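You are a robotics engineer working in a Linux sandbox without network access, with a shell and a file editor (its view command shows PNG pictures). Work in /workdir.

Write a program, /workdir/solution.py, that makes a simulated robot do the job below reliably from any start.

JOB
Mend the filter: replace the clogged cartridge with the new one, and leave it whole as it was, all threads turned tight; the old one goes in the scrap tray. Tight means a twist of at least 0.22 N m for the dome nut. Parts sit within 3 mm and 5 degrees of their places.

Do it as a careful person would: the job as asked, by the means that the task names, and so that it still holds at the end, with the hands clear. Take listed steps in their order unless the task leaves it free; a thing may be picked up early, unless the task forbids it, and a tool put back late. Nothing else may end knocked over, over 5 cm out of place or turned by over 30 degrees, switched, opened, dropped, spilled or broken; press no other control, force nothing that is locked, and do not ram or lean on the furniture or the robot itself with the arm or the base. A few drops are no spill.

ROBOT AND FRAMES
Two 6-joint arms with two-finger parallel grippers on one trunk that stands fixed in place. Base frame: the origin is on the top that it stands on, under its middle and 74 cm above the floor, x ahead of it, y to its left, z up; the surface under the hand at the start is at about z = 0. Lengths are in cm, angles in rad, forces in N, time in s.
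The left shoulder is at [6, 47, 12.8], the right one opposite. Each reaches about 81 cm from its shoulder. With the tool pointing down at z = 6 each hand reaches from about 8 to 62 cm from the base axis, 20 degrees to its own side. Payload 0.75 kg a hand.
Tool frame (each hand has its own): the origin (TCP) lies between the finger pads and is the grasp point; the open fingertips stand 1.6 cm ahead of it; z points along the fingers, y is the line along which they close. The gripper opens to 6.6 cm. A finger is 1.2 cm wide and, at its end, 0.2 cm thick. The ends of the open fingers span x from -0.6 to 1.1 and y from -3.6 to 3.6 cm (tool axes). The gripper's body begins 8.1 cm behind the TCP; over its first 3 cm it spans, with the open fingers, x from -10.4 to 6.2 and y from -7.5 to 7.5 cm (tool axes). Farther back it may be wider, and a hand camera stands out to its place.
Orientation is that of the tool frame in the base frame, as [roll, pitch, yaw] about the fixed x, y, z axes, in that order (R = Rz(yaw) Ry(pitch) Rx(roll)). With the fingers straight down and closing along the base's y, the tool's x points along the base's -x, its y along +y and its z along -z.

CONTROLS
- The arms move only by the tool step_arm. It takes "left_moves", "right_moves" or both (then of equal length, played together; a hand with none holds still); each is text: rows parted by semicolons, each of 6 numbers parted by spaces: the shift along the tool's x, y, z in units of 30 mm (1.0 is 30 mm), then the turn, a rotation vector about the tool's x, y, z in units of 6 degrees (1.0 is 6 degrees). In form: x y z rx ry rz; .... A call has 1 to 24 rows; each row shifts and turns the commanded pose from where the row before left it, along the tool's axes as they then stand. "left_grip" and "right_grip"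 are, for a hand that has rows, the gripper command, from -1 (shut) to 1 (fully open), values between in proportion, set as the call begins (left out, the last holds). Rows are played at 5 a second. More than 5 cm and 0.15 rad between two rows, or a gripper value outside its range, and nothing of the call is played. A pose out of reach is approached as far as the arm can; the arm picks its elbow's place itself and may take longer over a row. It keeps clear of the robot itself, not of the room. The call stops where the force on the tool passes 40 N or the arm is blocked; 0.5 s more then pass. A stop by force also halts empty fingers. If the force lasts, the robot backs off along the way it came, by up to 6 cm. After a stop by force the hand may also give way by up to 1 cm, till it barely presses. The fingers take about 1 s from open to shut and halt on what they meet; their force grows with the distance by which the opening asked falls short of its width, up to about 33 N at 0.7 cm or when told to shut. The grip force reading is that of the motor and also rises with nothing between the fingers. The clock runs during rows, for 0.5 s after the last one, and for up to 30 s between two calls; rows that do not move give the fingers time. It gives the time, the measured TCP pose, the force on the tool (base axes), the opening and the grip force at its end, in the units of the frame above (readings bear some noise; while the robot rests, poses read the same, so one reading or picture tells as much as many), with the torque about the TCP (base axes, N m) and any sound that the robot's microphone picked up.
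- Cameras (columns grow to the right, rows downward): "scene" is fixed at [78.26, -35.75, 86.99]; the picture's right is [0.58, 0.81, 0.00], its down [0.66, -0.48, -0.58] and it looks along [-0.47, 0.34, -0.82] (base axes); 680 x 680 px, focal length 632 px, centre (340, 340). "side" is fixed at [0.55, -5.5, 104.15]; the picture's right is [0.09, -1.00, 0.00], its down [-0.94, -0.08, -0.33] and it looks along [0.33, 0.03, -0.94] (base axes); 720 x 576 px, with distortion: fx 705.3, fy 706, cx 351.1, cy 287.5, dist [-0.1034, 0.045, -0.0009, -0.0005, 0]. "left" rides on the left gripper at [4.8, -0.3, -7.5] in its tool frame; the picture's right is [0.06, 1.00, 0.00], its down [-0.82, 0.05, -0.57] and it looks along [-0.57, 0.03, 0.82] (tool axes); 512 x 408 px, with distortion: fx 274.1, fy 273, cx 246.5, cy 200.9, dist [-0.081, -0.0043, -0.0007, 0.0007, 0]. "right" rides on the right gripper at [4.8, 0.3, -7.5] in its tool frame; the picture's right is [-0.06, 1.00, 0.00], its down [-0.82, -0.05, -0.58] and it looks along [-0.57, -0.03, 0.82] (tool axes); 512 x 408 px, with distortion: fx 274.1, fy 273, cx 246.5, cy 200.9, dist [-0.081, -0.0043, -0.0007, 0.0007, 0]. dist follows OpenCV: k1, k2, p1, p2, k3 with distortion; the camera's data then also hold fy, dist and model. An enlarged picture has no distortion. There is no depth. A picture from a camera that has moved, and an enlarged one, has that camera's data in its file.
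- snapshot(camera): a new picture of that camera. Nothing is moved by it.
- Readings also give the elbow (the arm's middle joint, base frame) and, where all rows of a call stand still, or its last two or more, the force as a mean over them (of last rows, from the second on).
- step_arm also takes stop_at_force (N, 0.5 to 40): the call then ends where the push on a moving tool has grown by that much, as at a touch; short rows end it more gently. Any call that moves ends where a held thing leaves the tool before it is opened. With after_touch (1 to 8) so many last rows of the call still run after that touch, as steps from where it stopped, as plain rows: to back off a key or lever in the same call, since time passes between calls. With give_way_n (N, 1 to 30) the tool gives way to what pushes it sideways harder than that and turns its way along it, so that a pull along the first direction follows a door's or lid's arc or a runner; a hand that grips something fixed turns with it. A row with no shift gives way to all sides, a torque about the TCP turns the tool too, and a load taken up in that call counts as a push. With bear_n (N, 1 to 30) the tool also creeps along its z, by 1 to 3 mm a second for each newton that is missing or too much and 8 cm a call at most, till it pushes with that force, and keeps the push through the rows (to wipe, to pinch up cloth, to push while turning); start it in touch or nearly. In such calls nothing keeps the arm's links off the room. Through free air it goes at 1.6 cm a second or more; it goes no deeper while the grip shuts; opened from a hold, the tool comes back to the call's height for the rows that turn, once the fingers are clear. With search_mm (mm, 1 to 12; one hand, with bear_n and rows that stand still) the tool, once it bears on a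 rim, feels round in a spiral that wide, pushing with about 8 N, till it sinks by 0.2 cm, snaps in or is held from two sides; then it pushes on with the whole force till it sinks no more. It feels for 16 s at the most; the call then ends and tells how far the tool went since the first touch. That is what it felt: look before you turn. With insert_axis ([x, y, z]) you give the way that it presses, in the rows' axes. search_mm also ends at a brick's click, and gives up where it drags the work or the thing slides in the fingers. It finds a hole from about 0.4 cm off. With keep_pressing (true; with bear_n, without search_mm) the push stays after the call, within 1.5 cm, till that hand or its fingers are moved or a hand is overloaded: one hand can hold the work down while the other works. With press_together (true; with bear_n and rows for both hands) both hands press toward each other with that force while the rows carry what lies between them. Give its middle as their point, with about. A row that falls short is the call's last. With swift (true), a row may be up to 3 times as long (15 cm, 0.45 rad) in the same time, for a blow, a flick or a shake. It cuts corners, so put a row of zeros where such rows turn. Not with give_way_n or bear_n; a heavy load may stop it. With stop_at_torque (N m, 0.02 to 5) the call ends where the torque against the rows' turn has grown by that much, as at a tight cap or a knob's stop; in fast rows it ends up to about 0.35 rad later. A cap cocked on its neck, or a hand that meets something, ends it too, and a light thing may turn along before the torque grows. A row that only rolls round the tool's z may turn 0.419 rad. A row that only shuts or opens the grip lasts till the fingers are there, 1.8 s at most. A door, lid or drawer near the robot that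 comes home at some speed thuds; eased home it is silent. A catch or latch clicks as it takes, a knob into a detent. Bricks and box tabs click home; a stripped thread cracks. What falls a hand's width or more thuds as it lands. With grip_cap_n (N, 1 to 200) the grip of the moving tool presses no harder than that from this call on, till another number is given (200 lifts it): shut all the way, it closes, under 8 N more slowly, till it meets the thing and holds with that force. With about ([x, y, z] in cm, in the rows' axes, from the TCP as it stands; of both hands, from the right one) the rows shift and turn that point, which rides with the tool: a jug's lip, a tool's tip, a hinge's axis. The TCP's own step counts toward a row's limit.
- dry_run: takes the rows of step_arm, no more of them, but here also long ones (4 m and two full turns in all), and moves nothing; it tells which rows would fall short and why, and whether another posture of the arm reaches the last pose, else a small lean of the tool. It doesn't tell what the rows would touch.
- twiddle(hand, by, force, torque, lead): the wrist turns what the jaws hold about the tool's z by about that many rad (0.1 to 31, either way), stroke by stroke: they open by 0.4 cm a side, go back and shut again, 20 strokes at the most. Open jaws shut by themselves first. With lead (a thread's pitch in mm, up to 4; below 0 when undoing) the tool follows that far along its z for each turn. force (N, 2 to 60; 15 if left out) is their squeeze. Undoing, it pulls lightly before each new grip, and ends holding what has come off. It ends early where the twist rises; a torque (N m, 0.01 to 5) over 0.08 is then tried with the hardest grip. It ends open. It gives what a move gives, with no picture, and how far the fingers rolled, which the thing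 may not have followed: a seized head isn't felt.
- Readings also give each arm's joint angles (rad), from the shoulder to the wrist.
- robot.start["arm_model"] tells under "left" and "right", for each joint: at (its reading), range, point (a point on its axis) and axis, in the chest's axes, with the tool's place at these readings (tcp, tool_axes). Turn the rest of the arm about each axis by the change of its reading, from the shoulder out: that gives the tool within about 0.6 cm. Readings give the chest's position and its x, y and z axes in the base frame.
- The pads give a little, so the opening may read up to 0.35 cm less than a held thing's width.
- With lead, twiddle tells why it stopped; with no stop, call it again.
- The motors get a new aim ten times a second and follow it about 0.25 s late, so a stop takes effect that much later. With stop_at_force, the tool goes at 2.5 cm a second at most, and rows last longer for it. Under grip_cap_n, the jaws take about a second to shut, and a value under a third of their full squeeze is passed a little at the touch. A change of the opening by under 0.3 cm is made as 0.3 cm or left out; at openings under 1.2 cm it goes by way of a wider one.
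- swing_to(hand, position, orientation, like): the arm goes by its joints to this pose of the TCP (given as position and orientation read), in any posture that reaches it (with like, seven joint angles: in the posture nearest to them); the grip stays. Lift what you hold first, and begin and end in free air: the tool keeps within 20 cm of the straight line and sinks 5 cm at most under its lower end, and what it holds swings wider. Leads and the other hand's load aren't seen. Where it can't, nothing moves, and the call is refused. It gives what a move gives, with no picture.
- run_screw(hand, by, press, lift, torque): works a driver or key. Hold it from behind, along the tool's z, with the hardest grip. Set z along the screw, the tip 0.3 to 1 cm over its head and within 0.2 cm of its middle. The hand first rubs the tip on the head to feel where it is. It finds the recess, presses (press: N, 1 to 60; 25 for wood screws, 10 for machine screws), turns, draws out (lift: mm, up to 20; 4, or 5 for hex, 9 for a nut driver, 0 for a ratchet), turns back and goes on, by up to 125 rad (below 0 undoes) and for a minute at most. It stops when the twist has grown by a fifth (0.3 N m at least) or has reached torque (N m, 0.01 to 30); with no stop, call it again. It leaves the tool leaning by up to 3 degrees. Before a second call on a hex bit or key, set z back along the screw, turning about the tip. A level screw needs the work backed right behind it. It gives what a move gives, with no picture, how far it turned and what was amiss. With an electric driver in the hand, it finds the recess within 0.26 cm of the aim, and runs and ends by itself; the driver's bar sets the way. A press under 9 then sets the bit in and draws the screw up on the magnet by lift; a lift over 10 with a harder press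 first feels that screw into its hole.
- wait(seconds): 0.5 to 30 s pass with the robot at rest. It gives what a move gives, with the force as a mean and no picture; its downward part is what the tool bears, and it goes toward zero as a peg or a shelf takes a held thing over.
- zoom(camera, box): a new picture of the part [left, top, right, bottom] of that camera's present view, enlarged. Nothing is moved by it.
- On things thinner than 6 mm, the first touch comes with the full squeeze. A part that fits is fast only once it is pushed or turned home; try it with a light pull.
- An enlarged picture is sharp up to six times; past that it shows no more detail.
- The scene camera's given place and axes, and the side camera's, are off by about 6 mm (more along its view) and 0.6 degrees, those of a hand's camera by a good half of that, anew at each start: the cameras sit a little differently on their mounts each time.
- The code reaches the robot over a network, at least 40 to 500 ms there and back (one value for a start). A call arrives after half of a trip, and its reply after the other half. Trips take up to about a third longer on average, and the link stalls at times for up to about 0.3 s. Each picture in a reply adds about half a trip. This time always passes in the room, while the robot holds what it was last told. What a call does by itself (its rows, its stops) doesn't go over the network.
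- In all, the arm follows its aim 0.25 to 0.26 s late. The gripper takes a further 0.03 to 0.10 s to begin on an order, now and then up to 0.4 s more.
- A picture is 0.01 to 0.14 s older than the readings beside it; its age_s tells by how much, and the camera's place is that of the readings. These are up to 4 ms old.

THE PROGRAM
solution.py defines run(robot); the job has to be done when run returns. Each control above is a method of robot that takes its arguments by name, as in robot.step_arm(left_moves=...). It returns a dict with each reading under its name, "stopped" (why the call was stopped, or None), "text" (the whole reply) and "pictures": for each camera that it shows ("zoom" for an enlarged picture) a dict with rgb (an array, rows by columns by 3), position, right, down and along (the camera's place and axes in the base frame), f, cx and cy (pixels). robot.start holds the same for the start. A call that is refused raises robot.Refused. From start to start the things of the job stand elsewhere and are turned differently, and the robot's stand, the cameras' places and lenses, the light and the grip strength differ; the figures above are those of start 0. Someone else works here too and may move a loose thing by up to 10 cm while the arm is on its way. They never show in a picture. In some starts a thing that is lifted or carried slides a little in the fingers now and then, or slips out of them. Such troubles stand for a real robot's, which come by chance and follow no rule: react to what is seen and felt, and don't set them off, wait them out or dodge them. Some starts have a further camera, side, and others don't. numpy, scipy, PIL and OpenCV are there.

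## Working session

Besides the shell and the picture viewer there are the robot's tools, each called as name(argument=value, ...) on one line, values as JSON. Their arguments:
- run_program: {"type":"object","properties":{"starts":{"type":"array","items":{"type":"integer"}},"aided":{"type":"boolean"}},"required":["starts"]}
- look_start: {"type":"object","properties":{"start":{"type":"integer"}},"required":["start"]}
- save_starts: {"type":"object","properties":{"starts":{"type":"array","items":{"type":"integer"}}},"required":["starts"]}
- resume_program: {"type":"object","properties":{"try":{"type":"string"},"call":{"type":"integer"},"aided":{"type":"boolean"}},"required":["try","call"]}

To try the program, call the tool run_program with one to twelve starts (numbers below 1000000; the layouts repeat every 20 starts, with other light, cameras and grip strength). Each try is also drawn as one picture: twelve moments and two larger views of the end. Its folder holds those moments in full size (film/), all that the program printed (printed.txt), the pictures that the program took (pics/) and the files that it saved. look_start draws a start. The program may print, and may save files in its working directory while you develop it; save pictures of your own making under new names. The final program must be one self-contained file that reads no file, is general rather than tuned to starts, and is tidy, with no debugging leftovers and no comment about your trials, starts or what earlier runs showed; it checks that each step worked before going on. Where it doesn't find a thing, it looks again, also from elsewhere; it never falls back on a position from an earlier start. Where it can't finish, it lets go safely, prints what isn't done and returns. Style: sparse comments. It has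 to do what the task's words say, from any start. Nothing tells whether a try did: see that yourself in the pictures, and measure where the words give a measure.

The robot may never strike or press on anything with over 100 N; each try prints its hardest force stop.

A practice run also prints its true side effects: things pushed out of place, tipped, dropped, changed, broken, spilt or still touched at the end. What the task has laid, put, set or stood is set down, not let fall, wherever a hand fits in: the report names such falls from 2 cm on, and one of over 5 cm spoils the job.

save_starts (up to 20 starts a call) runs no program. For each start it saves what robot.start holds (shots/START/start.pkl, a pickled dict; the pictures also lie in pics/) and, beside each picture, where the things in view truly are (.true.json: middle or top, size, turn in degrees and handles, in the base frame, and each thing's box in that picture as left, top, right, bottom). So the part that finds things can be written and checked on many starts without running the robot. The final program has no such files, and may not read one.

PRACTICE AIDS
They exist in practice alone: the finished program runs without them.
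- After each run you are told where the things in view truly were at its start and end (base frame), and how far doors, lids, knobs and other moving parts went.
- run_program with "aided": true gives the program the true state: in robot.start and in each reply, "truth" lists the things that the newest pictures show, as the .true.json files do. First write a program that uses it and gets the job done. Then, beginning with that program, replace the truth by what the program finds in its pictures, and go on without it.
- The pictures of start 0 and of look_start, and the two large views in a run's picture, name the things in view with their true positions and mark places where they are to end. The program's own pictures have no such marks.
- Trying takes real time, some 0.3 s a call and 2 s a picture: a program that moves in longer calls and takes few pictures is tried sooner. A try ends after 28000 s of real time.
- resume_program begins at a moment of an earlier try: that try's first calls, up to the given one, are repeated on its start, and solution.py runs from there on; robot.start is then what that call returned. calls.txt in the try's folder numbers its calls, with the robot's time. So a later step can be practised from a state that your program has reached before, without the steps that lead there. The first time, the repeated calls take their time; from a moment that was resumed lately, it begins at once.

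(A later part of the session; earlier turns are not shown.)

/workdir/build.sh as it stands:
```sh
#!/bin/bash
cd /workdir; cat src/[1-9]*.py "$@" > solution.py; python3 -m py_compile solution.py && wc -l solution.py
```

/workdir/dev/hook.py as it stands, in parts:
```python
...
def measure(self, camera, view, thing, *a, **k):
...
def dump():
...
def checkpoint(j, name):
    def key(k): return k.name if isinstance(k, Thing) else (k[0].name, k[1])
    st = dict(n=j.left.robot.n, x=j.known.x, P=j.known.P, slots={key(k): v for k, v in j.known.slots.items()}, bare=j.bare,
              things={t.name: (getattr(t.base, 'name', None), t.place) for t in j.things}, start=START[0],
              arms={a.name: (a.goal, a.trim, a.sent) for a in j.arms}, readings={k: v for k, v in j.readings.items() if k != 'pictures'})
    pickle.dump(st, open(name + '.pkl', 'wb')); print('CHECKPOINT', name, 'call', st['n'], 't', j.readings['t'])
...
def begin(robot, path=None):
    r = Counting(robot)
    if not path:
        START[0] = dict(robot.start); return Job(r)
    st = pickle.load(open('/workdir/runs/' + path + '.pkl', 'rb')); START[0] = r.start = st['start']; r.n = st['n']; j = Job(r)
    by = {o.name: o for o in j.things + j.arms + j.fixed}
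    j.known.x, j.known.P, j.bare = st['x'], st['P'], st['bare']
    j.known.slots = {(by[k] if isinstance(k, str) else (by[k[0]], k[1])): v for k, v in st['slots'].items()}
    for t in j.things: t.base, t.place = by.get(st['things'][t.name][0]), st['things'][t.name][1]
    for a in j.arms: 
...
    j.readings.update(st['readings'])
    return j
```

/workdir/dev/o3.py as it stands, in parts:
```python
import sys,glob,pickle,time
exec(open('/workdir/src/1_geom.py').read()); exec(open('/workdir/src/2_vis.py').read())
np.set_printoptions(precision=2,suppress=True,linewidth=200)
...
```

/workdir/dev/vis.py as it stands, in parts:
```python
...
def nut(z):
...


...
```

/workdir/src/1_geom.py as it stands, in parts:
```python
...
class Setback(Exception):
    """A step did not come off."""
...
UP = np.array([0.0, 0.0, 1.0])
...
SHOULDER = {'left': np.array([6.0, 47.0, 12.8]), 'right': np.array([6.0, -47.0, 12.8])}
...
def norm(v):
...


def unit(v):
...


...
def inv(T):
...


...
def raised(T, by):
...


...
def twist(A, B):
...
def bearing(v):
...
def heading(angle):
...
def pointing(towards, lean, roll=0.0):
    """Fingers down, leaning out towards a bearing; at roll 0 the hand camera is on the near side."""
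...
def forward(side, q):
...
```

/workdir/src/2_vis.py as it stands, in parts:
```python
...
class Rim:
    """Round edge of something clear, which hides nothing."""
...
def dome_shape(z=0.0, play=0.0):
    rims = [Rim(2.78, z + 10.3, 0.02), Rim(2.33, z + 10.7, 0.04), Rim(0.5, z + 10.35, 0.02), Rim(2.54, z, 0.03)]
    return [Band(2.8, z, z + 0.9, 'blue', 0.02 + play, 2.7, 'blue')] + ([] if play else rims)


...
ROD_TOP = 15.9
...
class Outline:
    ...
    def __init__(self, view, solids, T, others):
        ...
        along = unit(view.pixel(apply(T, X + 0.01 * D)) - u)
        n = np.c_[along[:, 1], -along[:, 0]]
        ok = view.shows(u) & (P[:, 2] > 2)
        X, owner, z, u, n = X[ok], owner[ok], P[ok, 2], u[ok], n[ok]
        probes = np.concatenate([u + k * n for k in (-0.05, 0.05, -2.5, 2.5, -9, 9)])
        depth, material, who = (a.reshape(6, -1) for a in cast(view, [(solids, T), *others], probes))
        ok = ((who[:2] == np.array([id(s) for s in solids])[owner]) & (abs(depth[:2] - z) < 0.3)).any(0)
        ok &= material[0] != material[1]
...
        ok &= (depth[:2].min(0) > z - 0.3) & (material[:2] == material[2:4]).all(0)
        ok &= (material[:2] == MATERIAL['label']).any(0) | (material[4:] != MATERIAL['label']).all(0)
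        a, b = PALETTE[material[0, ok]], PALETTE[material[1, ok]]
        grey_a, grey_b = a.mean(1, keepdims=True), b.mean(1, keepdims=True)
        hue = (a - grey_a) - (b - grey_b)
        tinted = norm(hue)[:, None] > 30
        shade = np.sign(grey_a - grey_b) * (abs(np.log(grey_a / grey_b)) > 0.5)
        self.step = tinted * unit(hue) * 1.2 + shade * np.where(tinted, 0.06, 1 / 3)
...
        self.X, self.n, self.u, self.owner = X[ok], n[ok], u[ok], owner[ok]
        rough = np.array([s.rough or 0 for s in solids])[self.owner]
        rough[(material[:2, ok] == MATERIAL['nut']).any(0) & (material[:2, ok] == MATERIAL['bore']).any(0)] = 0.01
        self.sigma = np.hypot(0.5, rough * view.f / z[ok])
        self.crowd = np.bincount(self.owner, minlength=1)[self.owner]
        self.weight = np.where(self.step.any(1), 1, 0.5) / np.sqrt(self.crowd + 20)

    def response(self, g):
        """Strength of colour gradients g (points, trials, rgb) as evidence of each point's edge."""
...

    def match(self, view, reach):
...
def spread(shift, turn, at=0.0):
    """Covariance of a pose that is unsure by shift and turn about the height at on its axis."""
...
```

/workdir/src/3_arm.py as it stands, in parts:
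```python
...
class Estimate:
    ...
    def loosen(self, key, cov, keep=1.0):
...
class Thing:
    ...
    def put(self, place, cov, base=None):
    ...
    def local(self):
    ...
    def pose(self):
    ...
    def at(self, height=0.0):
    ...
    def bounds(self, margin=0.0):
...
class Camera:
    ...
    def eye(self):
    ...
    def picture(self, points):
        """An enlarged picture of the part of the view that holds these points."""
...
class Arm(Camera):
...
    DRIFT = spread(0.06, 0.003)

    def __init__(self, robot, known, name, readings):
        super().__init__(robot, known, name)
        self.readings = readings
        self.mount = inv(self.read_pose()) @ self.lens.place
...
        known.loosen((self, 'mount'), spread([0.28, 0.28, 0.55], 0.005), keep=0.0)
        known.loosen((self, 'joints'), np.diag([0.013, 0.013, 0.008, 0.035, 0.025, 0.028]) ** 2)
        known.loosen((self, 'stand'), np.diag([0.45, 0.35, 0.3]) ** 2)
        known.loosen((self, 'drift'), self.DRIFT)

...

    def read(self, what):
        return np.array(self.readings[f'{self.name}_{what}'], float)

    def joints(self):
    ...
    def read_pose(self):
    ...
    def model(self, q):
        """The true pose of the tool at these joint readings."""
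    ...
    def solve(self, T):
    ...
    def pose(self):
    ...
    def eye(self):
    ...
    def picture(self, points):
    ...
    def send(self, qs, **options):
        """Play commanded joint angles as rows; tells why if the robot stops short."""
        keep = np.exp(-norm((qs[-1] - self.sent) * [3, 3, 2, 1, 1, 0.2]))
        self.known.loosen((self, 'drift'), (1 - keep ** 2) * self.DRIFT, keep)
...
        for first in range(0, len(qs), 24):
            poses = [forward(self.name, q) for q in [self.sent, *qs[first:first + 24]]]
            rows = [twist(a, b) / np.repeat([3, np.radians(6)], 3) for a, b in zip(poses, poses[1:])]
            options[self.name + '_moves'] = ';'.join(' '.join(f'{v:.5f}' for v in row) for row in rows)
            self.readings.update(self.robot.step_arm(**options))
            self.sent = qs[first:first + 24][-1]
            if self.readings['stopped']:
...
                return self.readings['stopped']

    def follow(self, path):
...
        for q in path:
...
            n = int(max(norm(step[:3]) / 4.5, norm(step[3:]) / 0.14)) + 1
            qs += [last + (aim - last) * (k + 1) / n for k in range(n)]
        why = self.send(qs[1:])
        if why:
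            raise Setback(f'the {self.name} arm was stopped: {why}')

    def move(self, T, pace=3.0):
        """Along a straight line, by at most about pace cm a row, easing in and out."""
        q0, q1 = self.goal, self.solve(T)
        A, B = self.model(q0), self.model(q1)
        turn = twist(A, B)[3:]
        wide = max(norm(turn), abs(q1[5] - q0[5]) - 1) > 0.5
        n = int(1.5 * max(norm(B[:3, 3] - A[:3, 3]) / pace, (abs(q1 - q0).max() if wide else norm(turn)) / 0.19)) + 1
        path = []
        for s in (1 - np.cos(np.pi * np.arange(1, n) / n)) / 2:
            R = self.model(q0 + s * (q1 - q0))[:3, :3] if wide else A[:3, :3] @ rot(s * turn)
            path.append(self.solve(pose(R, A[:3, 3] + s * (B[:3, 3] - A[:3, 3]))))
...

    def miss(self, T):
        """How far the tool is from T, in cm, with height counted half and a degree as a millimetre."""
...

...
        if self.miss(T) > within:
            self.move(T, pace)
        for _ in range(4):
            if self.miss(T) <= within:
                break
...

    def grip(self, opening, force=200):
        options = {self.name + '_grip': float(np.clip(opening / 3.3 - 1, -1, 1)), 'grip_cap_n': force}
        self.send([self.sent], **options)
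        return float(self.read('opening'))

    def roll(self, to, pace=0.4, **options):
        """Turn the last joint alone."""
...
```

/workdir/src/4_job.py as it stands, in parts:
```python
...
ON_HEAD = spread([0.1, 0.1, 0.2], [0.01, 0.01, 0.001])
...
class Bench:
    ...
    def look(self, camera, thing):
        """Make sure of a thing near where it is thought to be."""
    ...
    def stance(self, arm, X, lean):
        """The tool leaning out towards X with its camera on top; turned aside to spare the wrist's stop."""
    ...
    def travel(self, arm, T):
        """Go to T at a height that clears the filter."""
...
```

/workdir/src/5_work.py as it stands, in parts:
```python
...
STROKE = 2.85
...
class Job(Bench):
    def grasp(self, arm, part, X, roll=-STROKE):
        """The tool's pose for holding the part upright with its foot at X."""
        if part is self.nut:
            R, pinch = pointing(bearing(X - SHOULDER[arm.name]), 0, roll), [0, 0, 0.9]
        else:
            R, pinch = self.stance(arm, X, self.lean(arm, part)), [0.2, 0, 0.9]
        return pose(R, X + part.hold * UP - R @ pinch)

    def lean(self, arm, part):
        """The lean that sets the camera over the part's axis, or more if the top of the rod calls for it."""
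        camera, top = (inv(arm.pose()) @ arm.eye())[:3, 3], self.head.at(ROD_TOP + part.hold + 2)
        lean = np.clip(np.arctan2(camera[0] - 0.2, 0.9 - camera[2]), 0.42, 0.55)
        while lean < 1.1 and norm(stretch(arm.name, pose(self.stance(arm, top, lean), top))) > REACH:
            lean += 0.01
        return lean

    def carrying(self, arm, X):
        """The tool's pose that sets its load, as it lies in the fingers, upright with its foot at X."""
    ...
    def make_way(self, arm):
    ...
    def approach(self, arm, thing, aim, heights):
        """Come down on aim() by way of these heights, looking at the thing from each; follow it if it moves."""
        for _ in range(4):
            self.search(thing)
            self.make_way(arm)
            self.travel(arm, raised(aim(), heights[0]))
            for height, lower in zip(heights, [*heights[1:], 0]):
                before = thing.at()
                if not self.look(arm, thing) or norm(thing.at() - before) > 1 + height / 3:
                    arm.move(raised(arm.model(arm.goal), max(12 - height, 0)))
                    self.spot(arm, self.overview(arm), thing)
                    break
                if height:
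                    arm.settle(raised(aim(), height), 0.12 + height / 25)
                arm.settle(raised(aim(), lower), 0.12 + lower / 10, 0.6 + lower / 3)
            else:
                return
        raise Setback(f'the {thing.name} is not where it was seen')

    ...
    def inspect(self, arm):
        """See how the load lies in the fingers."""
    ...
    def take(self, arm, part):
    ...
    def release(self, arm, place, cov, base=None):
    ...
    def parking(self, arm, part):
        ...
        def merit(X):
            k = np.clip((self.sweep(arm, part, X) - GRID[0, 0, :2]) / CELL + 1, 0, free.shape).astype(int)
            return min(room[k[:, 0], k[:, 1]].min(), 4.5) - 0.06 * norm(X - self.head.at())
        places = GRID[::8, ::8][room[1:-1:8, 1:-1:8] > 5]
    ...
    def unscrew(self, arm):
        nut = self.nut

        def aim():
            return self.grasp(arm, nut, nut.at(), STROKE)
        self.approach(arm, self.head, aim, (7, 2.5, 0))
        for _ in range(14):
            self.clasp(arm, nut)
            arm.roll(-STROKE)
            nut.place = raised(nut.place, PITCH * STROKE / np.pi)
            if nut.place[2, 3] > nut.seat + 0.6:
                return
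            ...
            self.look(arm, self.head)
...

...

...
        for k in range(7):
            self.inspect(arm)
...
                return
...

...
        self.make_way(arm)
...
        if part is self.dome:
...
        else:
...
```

```bash
cd /workdir && python3 - <<'EOF'
s=open('src/3_arm.py').read()
s=s.replace("SAG = np.array([0, -0.014, -0.004, 0, 0, 0])","SAG = np.array([0, -0.02, -0.005, 0, 0, 0])")
s=s.replace("FRICTION = np.array([0.0015, 0.010, 0.005, 0.0015, 0.002, 0.002])","FRICTION = np.array([0.0015, 0.011, 0.003, 0.001, 0.0015, 0.002])")
s=s.replace("TRIM = np.array([0.025, 0.035, 0.06, 0.05, 0.05, 0.05])","TRIM = np.array([0.012, 0.025, 0.04, 0.03, 0.03, 0.03])")
s=s.replace('''        self.goal, self.trim, self.slack = self.joints(), self.SAG.copy(), np.zeros(6)
        self.sent = self.goal + self.trim
        known''','''        self.forget_aim()
        known''')
s=s.replace('''                self.goal, self.trim, self.slack = self.joints(), self.SAG.copy(), np.zeros(6)
                self.sent = self.goal + self.trim
''','''                self.forget_aim()
''')
s=s.replace('''    def read(self, what):''','''    def forget_aim(self):
        self.goal, self.trim = self.joints(), np.zeros(6)
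        self.sent = self.goal + self.SAG

    def read(self, what):''')
s=s.replace('''self.DRIFT, keep)
''','''self.DRIFT, keep)
        self.trim *= keep
''')
old=s[s.index("    def follow("):s.index("    def move(")]
s=s.replace(old,'''    def follow(self, path):
        """Lead each joint by its friction along the path, and ease off at the end so that it doesn't creep on."""
        aims, lead, qs = [], np.zeros(6), [self.sent]
        for q in path:
            lead, self.goal = np.clip(lead + (q - self.goal) / 0.003, -1, 1), q
            aims.append(q + self.FRICTION * lead)
        for aim in np.array(aims + [aims[-1], self.goal]) + self.SAG + self.trim:
            last, step = qs[-1], twist(forward(self.name, qs[-1]), forward(self.name, aim))
            n = int(max(norm(step[:3]) / 4.5, norm(step[3:]) / 0.14)) + 1
            qs += [last + (aim - last) * (k + 1) / n for k in range(n)]
        why = self.send(qs[1:])
        if why:
            raise Setback(f'the {self.name} arm was stopped: {why}')

''')
s=s.replace("self.follow(path + [q1, q1])","self.follow(path + [q1])")
old=s[s.index("    def settle("):s.index("    def grip(")]
s=s.replace(old,'''    def settle(self, T, within=0.1, pace=1.0):
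        """Move to T, then work off what is left, sparing the shoulder, which sticks most."""
        if self.miss(T) > within:
            self.move(T, pace)
        for _ in range(4):
            if self.miss(T) <= within:
                break
            goal, G, weight = self.goal, self.model(self.goal), np.repeat([1, 10], 3)
            J = np.array([twist(G, self.model(goal + dq)) * weight for dq in 1e-4 * np.eye(6)]).T / 1e-4
            fix = np.linalg.solve(J.T @ J + np.diag([1, 25, 2, 1, 1, 1]), J.T @ (twist(self.pose(), G) * weight))
            self.goal, self.trim = goal - fix, np.clip(self.trim + 0.6 * fix, -self.TRIM, self.TRIM)
            self.follow([goal])

''')
open('src/3_arm.py','w').write(s)

s=open('src/2_vis.py').read()
s=s.replace("Rim(2.58, z, 0.03)","Rim(2.54, z, 0.03)")
s=s.replace('''        either = ~self.step.any(1)
        s = np.einsum('nkc,nc->nk', g, self.step)
        s[either] = 0.6 * abs(g[either].mean(2))
        return s
''','''        return np.maximum(np.einsum('nkc,nc->nk', g, self.step), self.either[:, None] * abs(g.mean(2)))
''')
s=s.replace('''        ok |= np.array([s.clear for s in solids])[owner] & (material[0] == material[1])
''','''        clear = np.array([s.clear for s in solids])[owner]
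        ok |= clear & (material[0] == material[1])
''')
s=s.replace('''        self.X, self.n, self.u, self.owner =''','''        self.either = np.select([clear[ok], tinted[:, 0], shade[:, 0] != 0], [1.5, 0, 0.35], 0.6)
        self.X, self.n, self.u, self.owner =''')
open('src/2_vis.py','w').write(s)

s=open('src/5_work.py').read()
s=s.replace("0.1 + height / 25)","0.12 + height / 25)").replace("0.08 + lower / 10","0.12 + lower / 10")
s=s.replace("min(room[k[:, 0], k[:, 1]].min(), 5) - 0.03 * norm(X - self.head.at())","min(room[k[:, 0], k[:, 1]].min(), 4.5) - 0.06 * norm(X - self.head.at())")
s=s.replace("arm.settle(aim(), pace=0.5)","arm.settle(aim(), 0.15)")
s=s.rstrip('\n')+'''

    def over_rod(self, arm, z):
        return self.carrying(arm, self.head.at(z))

    def lower(self, arm, part, start, catch, end):
        """Lower the load along the rod, past a height at which it may catch; if it does, try a little aside."""
        for k in range(7):
            self.inspect(arm)
            self.measure(arm, arm.picture(self.head.bounds(1)), self.head, share=0.75)
            aside = pose(p=0.07 * np.sqrt(k) * heading(2.4 * k))
            arm.settle(aside @ self.over_rod(arm, start), 0.09)
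            arm.move(aside @ self.over_rod(arm, end), 0.35)
            print('   lower', part.name, k, part.at() - self.head.at(), arm.read('ft_force'))
            if part.at()[2] < catch - 0.35:
                return
            arm.move(self.over_rod(arm, start), 0.6)
        raise Setback(f'the {part.name} does not go down the rod')

    def fit(self, arm, part):
        self.make_way(arm)
        over = self.over_rod(arm, ROD_TOP + 2.5)
        self.travel(arm, pose(p=-8 * unit(over[:3, 0] * [1, 1, 0])) @ over)
        if not self.look(arm, self.head):
            raise Setback('the filter is not where it was seen')
        arm.move(self.over_rod(arm, ROD_TOP + 2.5))
        if part is self.dome:
            self.lower(arm, part, 15, 14, 12.9)
            arm.move(self.over_rod(arm, 7), 0.8)
            self.lower(arm, part, 6.5, 4.8, part.seat - 0.4)
        else:
            self.lower(arm, part, ROD_TOP + 0.7, ROD_TOP - 0.1, ROD_TOP - 1.2)
            arm.move(self.over_rod(arm, part.seat + 1.2), 0.8)
            self.lower(arm, part, part.seat + 1, part.seat + 0.7, part.seat - 0.25)
        self.release(arm, pose(p=part.seat * UP), ON_HEAD, self.head)


'''
open('src/5_work.py','w').write(s)
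s=open('dev/hook.py').read()
s=s.replace(" slack=self.slack.copy(),","").replace("(a.goal, a.trim, a.slack, a.sent)","(a.goal, a.trim, a.sent)")
s=s.replace("a.goal, a.trim, a.slack, a.sent = st['arms'][a.name]","""
        v = st['arms'][a.name]
        a.goal, a.trim, a.sent = v if len(v) == 3 else (v[0], np.zeros(6), v[3])""")
open('dev/hook.py','w').write(s)
EOF
cat > dev/t4.py <<'EOF'
def run(robot):
    j = begin(robot, '014_start16/new')
    try:
        j.fit(j.left, j.new)
        for p in (j.disc, j.dome):
            j.take(j.right, p); j.fit(j.right, p)
        checkpoint(j, 'dome')
    finally: dump(); print(' ' * 2300)
EOF
./build.sh dev/hook.py dev/t4.py
```

```text
1141 solution.py
```

resume_program(try="014_start16", call=211, aided=true)

```text
start 16: the program ran to its end; ended at 471 s after 86 calls; force stops 0; side effects: none; picture: runs/017_start16/film.png
truly, at the start (base frame, cm): filter head middle [37.1, 0.3, 8.0], turned -102.0 degrees; new cartridge middle [31.7, 23.5, 4.0], turned -118.0 degrees; pressure disc middle [37.1, 0.3, 13.4], turned -102.0 degrees; filter dome middle [37.1, 0.3, 9.4], turned -102.0 degrees; dome nut middle [37.1, 0.3, 15.4], turned -102.0 degrees; clogged cartridge middle [37.1, 0.3, 8.8], turned -102.0 degrees; scrap top [38.4, -21.9, 0.4], turned -69.0 degrees; scrap tray middle [38.4, -21.9, 1.8], turned -69.0 degrees; filter leaflet middle [59.1, 32.4, 13.3], turned -90.0 degrees
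truly, at the end (base frame, cm): filter head middle [37.1, 0.3, 8.0], turned -102.0 degrees; new cartridge middle [37.2, 0.2, 8.8], turned -132.0 degrees; pressure disc middle [37.2, 0.3, 13.4], turned -103.0 degrees; filter dome middle [37.2, 0.3, 9.4], turned 167.0 degrees; dome nut middle [21.2, -9.9, 0.8], turned 66.0 degrees; clogged cartridge middle [36.8, -22.4, 4.4], turned -120.0 degrees; scrap top [38.4, -21.9, 0.4], turned -69.0 degrees; scrap tray middle [38.4, -21.9, 1.8], turned -69.0 degrees; filter leaflet middle [59.1, 32.4, 13.3], turned -90.0 degrees
1, 0.3, 8.0] 0
  settle right [36.26 -0.03 16.  ] calls 4 err [-0.04  0.02 -0.02] deg [-0.1  0.1 -0.1] F [-2. -3. -2.]
   lower dome 0 [0.2  0.1  4.02] [2.1 6.5 7.7]
CHECKPOINT dome call 297 t 470.9
```

```bash
cd /workdir; cut -c1-140 runs/017_start16/printed.txt; tail -2 runs/017_start16/calls.txt
```

```text
  t341 v0 f0 left filter head ok 0.76/156 jump [-0.17  0.1  -0.08] at [36.75  0.41  7.94] tilt 0.2 true [37.1, 0.3, 8.0] 0
  t343 v1 f1 left new cartridge ok 0.98/131 jump [ 0.01 -0.01 -0.03] at [36.77  0.61 22.38] tilt 0.3 true [37.2, 0.5, 22.3] 0
  t343 v2 f2 left filter head ok 0.89/47 jump [-0.01 -0.02  0.01] at [36.78  0.4   7.94] tilt 0.2 true [37.1, 0.3, 8.0] 0
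  settle left [36.29  0.78 23.46] calls 3 err [ 0.06  0.02 -0.01] deg [ 0. -0.  0.] F [ 3. -5.  2.]
   lower new cartridge 0 [ 0.04 -0.05 14.64] [ 4.7 -8.   3.4]
  t355 v3 f3 left new cartridge ok 0.96/109 jump [ 0. -0. -0.] at [36.88  0.31 10.33] tilt 0.6 true [37.3, 0.2, 10.3] 0
  t355 v4 f4 left filter head ok 0.89/110 jump [-0.02 -0.02 -0.  ] at [36.8   0.39  7.94] tilt 0.2 true [37.1, 0.3, 8.0] 0
  settle left [36.34  0.76 12.66] calls 2 err [-0.03  0.03  0.06] deg [-0.1 -0.   0.1] F [-0.  2. -1.]
   lower new cartridge 0 [ 0.04 -0.08  4.9 ] [-0.3  1.7  0.5]
  t376 v5 f5 right pressure disc ok 0.97/100 jump [-0.02  0.09  0.15] at [ 35.12 -41.88   0.62] tilt 0.0 true [35.2, -42.0, 0.6] 0
  settle right [ 34.52 -41.77  12.75] calls 0 err [-0.03  0.16  0.15] deg [-0.1  0.7  0.2] F [-0. -0. -1.]
  settle right [ 34.52 -41.77   5.75] calls 1 err [0.01 0.18 0.29] deg [ 0.   0.3 -0. ] F [ 3.  1. -0.]
  t378 v6 f6 right pressure disc ok 1.00/129 jump [ 0.01 -0.05  0.03] at [ 35.12 -41.89   0.62] tilt 0.0 true [35.2, -42.0, 0.6] 0
  settle right [ 34.52 -41.78   5.75] calls 0 err [-0.07  0.19  0.28] deg [-0.   0.7 -0. ] F [ 3.  1. -0.]
  settle right [ 34.52 -41.78   1.75] calls 3 err [ 0.01 -0.02  0.08] deg [0.1 0.  0.3] F [ 1.  0. -2.]
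  t384 v7 f7 right pressure disc ok 1.00/149 jump [ 0.   -0.02  0.  ] at [ 35.12 -41.89   0.62] tilt 0.0 true [35.2, -42.0, 0.6] 0
  settle right [ 34.51 -41.79   1.75] calls 0 err [-0.11 -0.02  0.04] deg [0.1 0.2 0.4] F [ 1.  0. -2.]
  t388 v8 f8 right pressure disc ok 0.90/111 jump [0.04 0.01 0.01] at [ 34.95 -41.95   2.64] tilt 0.7 true [35.0, -42.1, 2.6] 0
  t396 v9 f9 right filter head ok 0.96/335 jump [ 0.   -0.02 -0.06] at [36.79  0.39  7.94] tilt 0.2 true [37.1, 0.3, 8.0] 0
  t399 v10 f10 right pressure disc ok 1.00/123 jump [ 0.  0. -0.] at [36.35  0.54 18.67] tilt 0.4 true [36.7, 0.4, 18.7] 0
  t399 v11 f11 right filter head ok 0.96/76 jump [-0.02 -0.03 -0.01] at [36.79  0.39  7.94] tilt 0.2 true [37.1, 0.3, 8.0] 0
  settle right [36.32  0.05 18.46] calls 3 err [ 0.04  0.05 -0.1 ] deg [ 0.  -0.2  0.1] F [3. 4. 0.]
   lower pressure disc 0 [ 0.07  0.02 14.67] [3.3 6.5 1.9]
  t407 v12 f12 right pressure disc ok 1.00/91 jump [ 0. -0.  0.] at [36.81  0.37 14.64] tilt 0.3 true [37.1, 0.3, 14.6] 0
  t407 v13 f13 right filter head ok 0.95/93 jump [ 0.03 -0.02 -0.01] at [36.79  0.38  7.94] tilt 0.2 true [37.1, 0.3, 8.0] 0
  settle right [36.33  0.05 15.66] calls 1 err [ 0.01  0.03 -0.04] deg [-0.  -0.2 -0.3] F [-2. -5. -4.]
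   lower pressure disc 0 [ 0.07  0.19 12.86] [ 5.2 10.4  6.2]
  t422 v14 f14 right dome ok 0.82/272 jump [-0.07  0.03 -0.02] at [ 15.16 -15.97   5.34] tilt 0.0 true [15.4, -16.0, 5.4] 0
  settle right [ 14.79 -16.47  20.38] calls 0 err [-0.1  -0.04  0.21] deg [0.1 0.3 0.2] F [ 1.  2. -1.]
  settle right [ 14.79 -16.47  13.38] calls 1 err [-0.06  0.26  0.07] deg [0.  0.2 0.2] F [2. 8. 2.]
  t425 v15 f15 right dome ok 0.97/321 jump [ 0.04  0.02 -0.06] at [ 15.17 -15.97   5.34] tilt 0.0 true [15.4, -16.0, 5.4] 0
  settle right [ 14.8  -16.46  13.38] calls 0 err [-0.14  0.16  0.1 ] deg [0.1 0.3 0.2] F [2. 8. 2.]
  settle right [ 14.8  -16.46   9.38] calls 2 err [-0.08  0.06  0.13] deg [0.1 0.3 0.1] F [1. 1. 0.]
  t430 v16 f16 right dome ok 0.96/294 jump [ 0.05 -0.03 -0.07] at [ 15.18 -15.97   5.34] tilt 0.0 true [15.4, -16.0, 5.4] 0
  settle right [ 14.81 -16.47   9.37] calls 1 err [-0.03  0.06  0.18] deg [0.1 0.3 0.2] F [1. 3. 2.]
  t435 v17 f17 right dome ok 0.81/230 jump [-0.02  0.09  0.02] at [ 15.08 -16.23   7.01] tilt 1.0 true [15.3, -16.3, 7.1] 0
  t441 v18 f18 right filter head ok 0.86/324 jump [-0.04  0.01 -0.05] at [36.78  0.39  7.94] tilt 0.2 true [37.1, 0.3, 8.0] 0
  t443 v19 f19 right dome ok 0.93/213 jump [0.03 0.04 0.01] at [36.34  0.15 23.54] tilt 2.7 true [36.8, 0.1, 23.6] 2
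  t443 v20 f20 right filter head NO 0.64/145 jump [ 0. -0.  0.] at [36.78  0.39  7.94] tilt 0.2 true [37.1, 0.3, 8.0] 0
  settle right [36.23 -0.02 24.5 ] calls 4 err [-0.02  0.07  0.08] deg [0.1 0.1 0.1] F [ 6. 11.  2.]
   lower dome 0 [ 0.01  0.2  12.87] [ 6.6 13.8  3.6]
  t456 v21 f21 right dome ok 0.90/158 jump [-0.  0.  0.] at [36.84  0.4  12.85] tilt 0.7 true [37.2, 0.3, 12.9] 2
  t456 v22 f22 right filter head ok 0.90/207 jump [ 0.06  0.01 -0.  ] at [36.79  0.39  7.94] tilt 0.2 true [37.1, 0.3, 8.0] 0
  settle right [36.26 -0.03 16.  ] calls 4 err [-0.04  0.02 -0.02] deg [-0.1  0.1 -0.1] F [-2. -3. -2.]
   lower dome 0 [0.2  0.1  4.02] [2.1 6.5 7.7]
CHECKPOINT dome call 297 t 470.9
                                                                                                                                            
296 470.1 s step_arm
297 470.9 s step_arm
```

```bash
cd /workdir && python3 - <<'EOF'
s=open('src/5_work.py').read()
s=s.replace('''        if part is self.nut:
            R, pinch = pointing(bearing(X - SHOULDER[arm.name]), 0, roll), [0, 0, 0.9]
        else:
            R, pinch = self.stance(arm, X, self.lean(arm, part)), [0.2, 0, 0.9]
''','''        if part is self.nut:
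            lean = 0 if part.base is self.head else self.lean(arm, part, 0)
            R, pinch = pointing(bearing(X - SHOULDER[arm.name]), lean, roll), [0, 0, 0.9]
        else:
            pinch = [0.2, 0, 0.9]
            x, _, z = (inv(arm.pose()) @ arm.eye())[:3, 3] - pinch
            R = self.stance(arm, X, self.lean(arm, part, np.clip(np.arctan2(x, -z), 0.42, 0.55)))
''')
s=s.replace('''    def lean(self, arm, part):
        """The lean that sets the camera over the part's axis, or more if the top of the rod calls for it."""
        camera, top = (inv(arm.pose()) @ arm.eye())[:3, 3], self.head.at(ROD_TOP + part.hold + 2)
        lean = np.clip(np.arctan2(camera[0] - 0.2, 0.9 - camera[2]), 0.42, 0.55)
''','''    def lean(self, arm, part, lean):
        """This lean, or as much more as it takes to hold the part over the rod."""
        top = self.head.at(ROD_TOP + part.hold + (1 if part is self.nut else 2))
''').replace("lean += 0.01","lean += 0.005")
open('src/5_work.py','w').write(s)
EOF
cat > dev/t5.py <<'EOF'
def nutz(j, a, tag):
    j.look(a, j.head); j.known.loosen(j.nut, spread([0.03, 0.03, 0.1], [0.01, 0.01, 0.001])); j.look(a, j.nut)
    t = TRUTH['dome nut']; print(tag, 'nut local', j.nut.local()[:3, 3], 'truth', t, 'head', TRUTH['filter head']['centre'], 'M', a.read('ft_torque'))
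def run(robot):
    j = begin(robot, '017_start16/dome'); a = j.right; nut = j.nut
    try:
        j.take(a, nut)
        j.travel(a, j.over_rod(a, ROD_TOP + 4)); j.look(a, j.head)
        a.move(j.over_rod(a, ROD_TOP + 1.2), 1)
        j.lower(a, nut, ROD_TOP + 0.7, ROD_TOP + 0.05, 14.9)
        j.inspect(a); print(TRUTH['dome nut'])
        checkpoint(j, 'on')
        for k in range(6):
            print('roll', a.roll(STROKE, stop_at_torque=0.12), a.joints()[5], a.read('ft_torque'))
            a.grip(5)
            if k == 0: nut.put(pose(p=15.25 * UP), ON_HEAD, j.head)
            else: nut.place = raised(nut.place, -0.09)
            a.roll(-STROKE); nutz(j, a, 'K%d' % k)
            a.settle(j.grasp(a, nut, nut.at()), 0.15)
            print('grip', a.grip(0, 8), a.read('gripper_force'))
        checkpoint(j, 'near')
    finally: dump(); print(' ' * 2400)
EOF
./build.sh dev/hook.py dev/t5.py
```

```text
1157 solution.py
```

resume_program(try="017_start16", call=297, aided=true)

```text
start 16: the program ran to its end; ended at 594 s after 77 calls; force stops 0; side effects: wf nut is still touched; picture: runs/018_start16/film.png
truly, at the start (base frame, cm): filter head middle [37.1, 0.3, 8.0], turned -102.0 degrees; new cartridge middle [31.7, 23.5, 4.0], turned -118.0 degrees; pressure disc middle [37.1, 0.3, 13.4], turned -102.0 degrees; filter dome middle [37.1, 0.3, 9.4], turned -102.0 degrees; dome nut middle [37.1, 0.3, 15.4], turned -102.0 degrees; clogged cartridge middle [37.1, 0.3, 8.8], turned -102.0 degrees; scrap top [38.4, -21.9, 0.4], turned -69.0 degrees; scrap tray middle [38.4, -21.9, 1.8], turned -69.0 degrees; filter leaflet middle [59.1, 32.4, 13.3], turned -90.0 degrees
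truly, at the end (base frame, cm): filter head middle [37.1, 0.3, 8.0], turned -102.0 degrees; new cartridge middle [37.2, 0.2, 8.8], turned -132.0 degrees; pressure disc middle [37.2, 0.3, 13.4], turned -103.0 degrees; filter dome middle [37.2, 0.3, 9.4], turned 167.0 degrees; dome nut middle [37.1, 0.3, 15.6], turned -154.0 degrees; clogged cartridge middle [36.8, -22.4, 4.4], turned -120.0 degrees; scrap top [38.4, -21.9, 0.4], turned -69.0 degrees; scrap tray middle [38.4, -21.9, 1.8], turned -69.0 degrees; filter leaflet middle [59.1, 32.4, 13.3], turned -90.0 degrees
5  0.    0.19] deg [-0.1 -0.1  0.1] F [-7. -9. -6.]
grip 3.24 7.8
CHECKPOINT near call 374 t 594.2
```

```bash
cd /workdir; cut -c1-330 runs/018_start16/printed.txt
```

```text
  t477 v0 f0 right dome nut ok 0.92/135 jump [-0.07  0.02  0.01] at [20.99 -9.85  0.75] tilt 0.0 true [21.2, -9.9, 0.8] 0
  settle right [20.95 -9.94 13.  ] calls 0 err [0.11 0.18 0.27] deg [-0.2  0.6  0.1] F [2. 5. 2.]
  settle right [20.95 -9.94  6.  ] calls 1 err [0.06 0.21 0.29] deg [-0.1  0.4 -0.1] F [ 0. -1.  0.]
  t479 v1 f1 right dome nut ok 0.96/142 jump [ 0.02 -0.01  0.01] at [21.   -9.85  0.75] tilt 0.0 true [21.2, -9.9, 0.8] 0
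  settle right [20.96 -9.95  6.  ] calls 0 err [0.   0.16 0.28] deg [-0.2  0.5 -0.1] F [ 0. -1.  0.]
  settle right [20.96 -9.95  2.  ] calls 4 err [0.   0.08 0.05] deg [0.1 0.1 0.1] F [ 1.  4. -1.]
  t486 v2 f2 right dome nut ok 0.94/139 jump [ 0.02 -0.    0.01] at [21.   -9.85  0.75] tilt 0.0 true [21.2, -9.9, 0.8] 0
  settle right [20.96 -9.95  2.  ] calls 0 err [-0.05  0.02  0.04] deg [-0.1  0.2  0.1] F [ 1.  4. -1.]
  t490 v3 f3 right dome nut ok 1.00/111 jump [0.04 0.08 0.04] at [ 20.87 -10.11   2.52] tilt 0.5 true [21.1, -10.2, 2.5] 0
  t496 v4 f4 right filter head ok 0.98/173 jump [ 0.06  0.08 -0.01] at [36.79  0.39  7.94] tilt 0.2 true [37.1, 0.3, 8.0] 0
  t498 v5 f5 right dome nut ok 1.00/110 jump [0.01 0.   0.01] at [36.65  0.41 17.97] tilt 1.5 true [37.0, 0.3, 17.8] 1
  t498 v6 f6 right filter head ok 0.97/154 jump [-0.   -0.01  0.  ] at [36.8   0.38  7.94] tilt 0.2 true [37.1, 0.3, 8.0] 0
  settle right [36.68  0.28 18.56] calls 5 err [ 0.01 -0.08  0.4 ] deg [-0.2  0.   0.1] F [ -8. -13.  -6.]
   lower dome nut 0 [ 0.02  0.05 15.45] [2.3 6.  5.5]
  t507 v7 f7 right dome nut ok 1.00/109 jump [0.01 0.   0.01] at [36.8   0.35 16.21] tilt 0.6 true [37.1, 0.3, 16.0] 0
{'name': 'dome nut', 'centre': [37.1, 0.3, 16.0], 'size': [3.4, 3.4, 1.5], 'yaw': 55.0, 'tilt': 0, 'foot_top_z': [15.3, 16.8]}
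CHECKPOINT on call 324 t 507.2
roll None 2.836 [-0.23  0.05  0.04]
  t518 v8 f8 right filter head ok 0.95/316 jump [ 0.05 -0.01  0.03] at [36.79  0.38  7.94] tilt 0.2 true [37.1, 0.3, 8.0] 0
  t518 v9 f9 right dome nut ok 1.00/148 jump [ 0.03 -0.    0.06] at [36.8   0.4  16.05] tilt 0.1 true [37.1, 0.3, 16.0] 0
K0 nut local [-0.    0.02 15.31] truth {'name': 'dome nut', 'centre': [37.1, 0.3, 16.0], 'size': [3.4, 3.4, 1.5], 'yaw': 87.0, 'tilt': 0, 'foot_top_z': [15.2, 16.7]} head [37.1, 0.3, 8.0] M [ 0.12 -0.16 -0.02]
  settle right [36.8   0.39 17.3 ] calls 2 err [-0.03  0.09 -0.2 ] deg [-0.3 -0.1  0.1] F [2. 3. 1.]
grip 3.24 8.4
roll None 2.836 [-0.23  0.1   0.07]
  t533 v10 f10 right filter head ok 0.88/316 jump [ 0.02 -0.02  0.02] at [36.79  0.38  7.94] tilt 0.2 true [37.1, 0.3, 8.0] 0
  t533 v11 f11 right dome nut ok 0.97/143 jump [0.01 0.03 0.  ] at [36.8   0.42 15.96] tilt 0.2 true [37.1, 0.3, 15.9] 0
K1 nut local [-0.02  0.03 15.22] truth {'name': 'dome nut', 'centre': [37.1, 0.3, 15.9], 'size': [3.4, 3.4, 1.5], 'yaw': 118.0, 'tilt': 0, 'foot_top_z': [15.1, 16.6]} head [37.1, 0.3, 8.0] M [-0.09  0.   -0.01]
  settle right [36.8   0.41 17.21] calls 0 err [-0.03  0.02  0.26] deg [-0.1  0.3  1.1] F [1. 1. 1.]
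grip 3.26 7.9
roll None 2.838 [ 0.07 -0.25  0.  ]
  t545 v12 f12 right filter head ok 0.90/314 jump [0.03 0.01 0.02] at [36.79  0.38  7.94] tilt 0.2 true [37.1, 0.3, 8.0] 0
  t545 v13 f13 right dome nut ok 0.98/144 jump [ 0.01 -0.01  0.04] at [36.8   0.41 15.91] tilt 0.1 true [37.1, 0.3, 15.8] 0
K2 nut local [-0.02  0.03 15.17] truth {'name': 'dome nut', 'centre': [37.1, 0.3, 15.8], 'size': [3.4, 3.4, 1.5], 'yaw': 148.0, 'tilt': 0, 'foot_top_z': [15.0, 16.5]} head [37.1, 0.3, 8.0] M [ 0.09 -0.01 -0.02]
  settle right [36.8   0.41 17.16] calls 5 err [-0.06  0.12 -0.  ] deg [0.1 0.  0. ] F [-1. -2. -2.]
grip 3.26 7.0
roll None 2.836 [ 0.19 -0.11  0.06]
  t563 v14 f14 right filter head ok 0.87/311 jump [0.03 0.01 0.01] at [36.79  0.38  7.94] tilt 0.2 true [37.1, 0.3, 8.0] 0
  t563 v15 f15 right dome nut ok 0.98/144 jump [ 0.    0.01 -0.01] at [36.8   0.41 15.81] tilt 0.1 true [37.1, 0.3, 15.7] 0
K3 nut local [-0.02  0.03 15.07] truth {'name': 'dome nut', 'centre': [37.1, 0.3, 15.7], 'size': [3.4, 3.4, 1.5], 'yaw': 179.0, 'tilt': 0, 'foot_top_z': [14.9, 16.4]} head [37.1, 0.3, 8.0] M [ 0.18 -0.04  0.01]
  settle right [36.8   0.41 17.06] calls 0 err [-0.07 -0.05 -0.2 ] deg [-0.3 -0.2  1.1] F [-2. -4. -3.]
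grip 3.28 8.4
roll None 2.834 [ 0.08 -0.18  0.  ]
  t575 v16 f16 right filter head ok 0.85/303 jump [ 0.04 -0.02 -0.01] at [36.79  0.38  7.94] tilt 0.2 true [37.1, 0.3, 8.0] 0
  t575 v17 f17 right dome nut ok 0.95/140 jump [-0.02 -0.    0.06] at [36.79  0.41 15.78] tilt 0.2 true [37.1, 0.3, 15.6] 0
K4 nut local [-0.02  0.02 15.04] truth {'name': 'dome nut', 'centre': [37.1, 0.3, 15.6], 'size': [3.4, 3.4, 1.5], 'yaw': -153.0, 'tilt': 0, 'foot_top_z': [14.8, 16.3]} head [37.1, 0.3, 8.0] M [-0.12  0.18  0.05]
  settle right [36.79  0.41 17.03] calls 5 err [-0.   -0.08  0.51] deg [ 0.1  0.3 -0. ] F [ 9. 14.  5.]
  STOPPED stopped in row 1 (right hand): the held thing left the tool; the commanded pose is now the measured one | t: 584.6 left_position: [29.65, 36.73, 35.81] left_orientation: [3.081, -0.803, -0.033] left_ft_force: [0.3, -0.5, 0.6] left_mean force: [0.09, 0.19, -0.03] left_ft_torque: [0.02, 0.01, 0.02] left_opening: 6.56 lef
grip 2.04 0.1
  STOPPED stopped in row 1 (right hand): the held thing left the tool; the commanded pose is now the measured one | t: 586.0 left_position: [29.65, 36.73, 35.81] left_orientation: [3.081, -0.803, -0.033] left_ft_force: [0.0, 0.3, 0.0] left_ft_torque: [0.02, -0.02, -0.02] left_opening: 6.56 left_gripper_force: 0.0 left_joint angl
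roll stopped in row 1 (right hand): the held thing left the tool; the commanded pose is now the measured one -2.77 [-0.17  0.17  0.01]
  t589 v18 f18 right filter head ok 0.86/314 jump [ 0.   -0.    0.05] at [36.78  0.38  7.94] tilt 0.2 true [37.1, 0.3, 8.0] 0
  t589 v19 f19 right dome nut ok 0.96/138 jump [ 0.03 -0.01  0.03] at [36.81  0.4  15.72] tilt 0.1 true [37.1, 0.3, 15.6] 0
K5 nut local [-0.02  0.04 14.97] truth {'name': 'dome nut', 'centre': [37.1, 0.3, 15.6], 'size': [3.4, 3.4, 1.5], 'yaw': -154.0, 'tilt': 0, 'foot_top_z': [14.8, 16.3]} head [37.1, 0.3, 8.0] M [ 0.23 -0.06  0.04]
  settle right [36.81  0.4  16.97] calls 2 err [-0.05  0.    0.19] deg [-0.1 -0.1  0.1] F [-7. -9. -6.]
grip 3.24 7.8
CHECKPOINT near call 374 t 594.2
                                                                                                                                                                                                                                                                                                                                          
```

```bash
cd /workdir && sed -i 's/        for _ in range(4):\n            if self.miss/XX/' src/3_arm.py && python3 - <<'EOF'
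s=open('/workdir/src/3_arm.py').read()
s=s.replace('''        for _ in range(4):
            if self.miss(T) <= within:''','''        for k in range(9):
            if self.miss(T) <= within * (1 + k / 25):''')
open('/workdir/src/3_arm.py','w').write(s)
EOF
cat > dev/t6.py <<'EOF'
def tr(j, a, tag):
    j.left.picture(j.head.bounds(1)) if 0 else j.fixed[0].picture(j.head.bounds(1))
    print(tag, 'sent %.3f q6 %.3f' % (a.sent[5], a.joints()[5]), 'M', a.read('ft_torque'), 'Mtool %.2f' % (a.read('ft_torque') @ a.read_pose()[:3, 2]), 'op', a.read('opening'), [(TRUTH[n]['yaw'], TRUTH[n]['centre'][2]) for n in ('dome nut', 'filter head', 'filter dome') if n in TRUTH])
def run(robot):
    j = begin(robot, '018_start16/near'); a = j.right; nut = j.nut
    try:
        for k in range(3):
            why = a.roll(STROKE, stop_at_torque=0.12); tr(j, a, 'roll')
            a.grip(5); a.roll(-STROKE); j.look(a, j.head)
            a.settle(j.grasp(a, nut, j.head.at(14.7)), 0.15)
            if why: break
            print('grip', a.grip(0, 8), a.read('gripper_force')); tr(j, a, 'gripped')
        print('grip', a.grip(0), a.read('gripper_force')); tr(j, a, 'gripped')
        checkpoint(j, 'snug')
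        for k in range(30):
            a.roll(a.goal[5] + 0.04); tr(j, a, 'step')
    finally: dump(); print(' ' * 2400)
EOF
./build.sh dev/hook.py dev/t6.py
```

```text
1152 solution.py
```

resume_program(try="018_start16", call=374, aided=true)

```text
start 16: the program ran to its end; ended at 648 s after 79 calls; force stops 0; side effects: wf nut is still touched; picture: runs/019_start16/film.png
truly, at the start (base frame, cm): filter head middle [37.1, 0.3, 8.0], turned -102.0 degrees; new cartridge middle [31.7, 23.5, 4.0], turned -118.0 degrees; pressure disc middle [37.1, 0.3, 13.4], turned -102.0 degrees; filter dome middle [37.1, 0.3, 9.4], turned -102.0 degrees; dome nut middle [37.1, 0.3, 15.4], turned -102.0 degrees; clogged cartridge middle [37.1, 0.3, 8.8], turned -102.0 degrees; scrap top [38.4, -21.9, 0.4], turned -69.0 degrees; scrap tray middle [38.4, -21.9, 1.8], turned -69.0 degrees; filter leaflet middle [59.1, 32.4, 13.3], turned -90.0 degrees
truly, at the end (base frame, cm): filter head middle [37.2, 0.2, 8.0], turned -102.0 degrees; new cartridge middle [37.2, 0.2, 8.8], turned -132.0 degrees; pressure disc middle [37.2, 0.3, 13.4], turned -102.0 degrees; filter dome middle [37.2, 0.2, 9.3], turned 167.0 degrees; dome nut middle [37.2, 0.2, 15.4], turned 29.0 degrees; clogged cartridge middle [36.8, -22.4, 4.4], turned -120.0 degrees; scrap top [38.4, -21.9, 0.4], turned -69.0 degrees; scrap tray middle [38.4, -21.9, 1.8], turned -69.0 degrees; filter leaflet middle [59.1, 32.4, 13.3], turned -90.0 degrees
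65 q6 -1.702 M [ 0.23 -0.41  0.21] Mtool -0.22 op 2.68 [(29.0, 15.4), (-102.0, 8.0), (167.0, 9.3)]
```

```bash
cd /workdir; cut -c1-200 runs/019_start16/printed.txt
```

```text
roll sent 2.849 q6 2.836 M [ 0.13 -0.13  0.1 ] Mtool -0.10 op 3.24 [(-121.0, 15.5), (-102.0, 8.0), (167.0, 9.4)]
  t604 v1 f0 right filter head ok 0.88/312 jump [ 0.02 -0.01  0.  ] at [36.78  0.38  7.94] tilt 0.2 true [37.1, 0.3, 8.0] 0
  settle right [36.76  0.39 16.69] calls 3 err [ 0.05 -0.07 -0.14] deg [ 0.  -0.1 -0. ] F [ -9. -13.  -6.]
grip 3.28 8.8
gripped sent -2.863 q6 -2.866 M [-0.22  0.19  0.02] Mtool -0.02 op 3.28 [(-121.0, 15.5), (-102.0, 8.0), (167.0, 9.4)]
  STOPPED stopped in row 11 (right hand): the torque grew by the amount asked; the commanded pose is now the measured one | t: 613.5 left_position: [29.65, 36.73, 35.81] left_orientation: [3.081, -0.8
roll sent 0.552 q6 0.552 M [-0.25  0.13  0.  ] Mtool -0.00 op 3.32 [(40.0, 15.5), (-102.0, 8.0), (167.0, 9.4)]
  t618 v4 f1 right filter head ok 0.85/298 jump [ 0.08 -0.02  0.01] at [36.78  0.38  7.94] tilt 0.2 true [37.2, 0.2, 8.0] 0
  settle right [36.77  0.39 16.69] calls 2 err [ 0.07  0.08 -0.04] deg [ 0.3  0.2 -0.1] F [ 8. 13.  5.]
grip 3.28 33.3
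gripped sent -2.865 q6 -2.869 M [-0.09  0.34  0.01] Mtool 0.01 op 3.28 [(40.0, 15.5), (-102.0, 8.0), (167.0, 9.4)]
CHECKPOINT snug call 393 t 621.8
step sent -2.825 q6 -2.869 M [-0.23 -0.07  0.28] Mtool -0.30 op 3.28 [(40.0, 15.5), (-102.0, 8.0), (167.0, 9.4)]
step sent -2.785 q6 -2.838 M [ 0.13 -0.26  0.43] Mtool -0.44 op 3.28 [(38.0, 15.5), (-102.0, 8.0), (167.0, 9.4)]
step sent -2.745 q6 -2.796 M [-0.39 -0.12  0.4 ] Mtool -0.43 op 3.3 [(38.0, 15.5), (-102.0, 8.0), (167.0, 9.4)]
step sent -2.705 q6 -2.747 M [ 0.   -0.41  0.26] Mtool -0.29 op 3.28 [(38.0, 15.5), (-102.0, 8.0), (167.0, 9.4)]
step sent -2.665 q6 -2.700 M [-0.05 -0.45  0.21] Mtool -0.24 op 3.26 [(38.0, 15.5), (-102.0, 8.0), (167.0, 9.4)]
step sent -2.625 q6 -2.662 M [-0.56 -0.23  0.14] Mtool -0.19 op 3.22 [(38.0, 15.5), (-102.0, 8.0), (167.0, 9.4)]
step sent -2.585 q6 -2.632 M [-0.25 -0.14  0.31] Mtool -0.33 op 3.22 [(38.0, 15.5), (-102.0, 8.0), (167.0, 9.4)]
step sent -2.545 q6 -2.597 M [-0.23 -0.53  0.35] Mtool -0.40 op 3.22 [(37.0, 15.5), (-102.0, 8.0), (167.0, 9.4)]
step sent -2.505 q6 -2.557 M [ 0.05 -0.31  0.42] Mtool -0.44 op 3.22 [(37.0, 15.5), (-102.0, 8.0), (167.0, 9.4)]
step sent -2.465 q6 -2.527 M [-0.43 -0.11  0.44] Mtool -0.47 op 3.22 [(37.0, 15.4), (-102.0, 8.0), (167.0, 9.4)]
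step sent -2.425 q6 -2.491 M [-0.59 -0.18  0.41] Mtool -0.45 op 3.22 [(36.0, 15.4), (-102.0, 8.0), (167.0, 9.4)]
step sent -2.385 q6 -2.449 M [ 0.02 -0.3   0.48] Mtool -0.50 op 3.22 [(36.0, 15.5), (-102.0, 8.0), (167.0, 9.4)]
step sent -2.345 q6 -2.417 M [-0.16 -0.49  0.49] Mtool -0.53 op 3.22 [(34.0, 15.4), (-102.0, 8.0), (167.0, 9.4)]
step sent -2.305 q6 -2.381 M [-0.18 -0.39  0.53] Mtool -0.56 op 3.22 [(32.0, 15.4), (-102.0, 8.0), (167.0, 9.4)]
step sent -2.265 q6 -2.340 M [-0.35 -0.32  0.56] Mtool -0.60 op 3.22 [(31.0, 15.4), (-102.0, 8.0), (167.0, 9.3)]
step sent -2.225 q6 -2.304 M [-0.28 -0.27  0.52] Mtool -0.55 op 3.24 [(30.0, 15.4), (-102.0, 8.0), (167.0, 9.3)]
step sent -2.185 q6 -2.246 M [-0.07 -0.27  0.44] Mtool -0.46 op 3.24 [(30.0, 15.4), (-102.0, 8.0), (167.0, 9.4)]
step sent -2.145 q6 -2.187 M [-0.5   0.11  0.33] Mtool -0.35 op 3.22 [(30.0, 15.4), (-102.0, 8.0), (167.0, 9.3)]
step sent -2.105 q6 -2.133 M [-0.39 -0.09  0.15] Mtool -0.18 op 3.16 [(30.0, 15.4), (-102.0, 8.0), (167.0, 9.3)]
step sent -2.065 q6 -2.101 M [-0.16 -0.05  0.27] Mtool -0.28 op 3.12 [(30.0, 15.4), (-102.0, 8.0), (167.0, 9.3)]
step sent -2.025 q6 -2.066 M [ 0.15 -0.22  0.35] Mtool -0.35 op 3.12 [(29.0, 15.4), (-102.0, 8.0), (167.0, 9.4)]
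step sent -1.985 q6 -2.037 M [-0.52 -0.01  0.32] Mtool -0.35 op 3.1 [(29.0, 15.4), (-102.0, 8.0), (167.0, 9.3)]
step sent -1.945 q6 -2.002 M [-0.52  0.05  0.38] Mtool -0.41 op 3.1 [(29.0, 15.4), (-102.0, 8.0), (167.0, 9.3)]
step sent -1.905 q6 -1.946 M [-0.43  0.05  0.25] Mtool -0.27 op 3.08 [(29.0, 15.4), (-102.0, 8.0), (167.0, 9.3)]
step sent -1.865 q6 -1.868 M [-0.21  0.02 -0.08] Mtool 0.07 op 2.92 [(29.0, 15.4), (-102.0, 8.0), (167.0, 9.3)]
step sent -1.825 q6 -1.834 M [ 0.36 -0.14 -0.01] Mtool 0.02 op 2.84 [(29.0, 15.4), (-102.0, 8.0), (167.0, 9.3)]
step sent -1.785 q6 -1.799 M [ 0.37 -0.23  0.04] Mtool -0.03 op 2.78 [(29.0, 15.4), (-102.0, 8.0), (167.0, 9.3)]
step sent -1.745 q6 -1.770 M [-0.06  0.16  0.17] Mtool -0.16 op 2.76 [(29.0, 15.4), (-102.0, 8.0), (167.0, 9.3)]
step sent -1.705 q6 -1.721 M [ 0.39 -0.19  0.09] Mtool -0.07 op 2.7 [(29.0, 15.4), (-102.0, 8.0), (167.0, 9.3)]
step sent -1.665 q6 -1.702 M [ 0.23 -0.41  0.21] Mtool -0.22 op 2.68 [(29.0, 15.4), (-102.0, 8.0), (167.0, 9.3)]
                                                                                                                                                                                                        
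```

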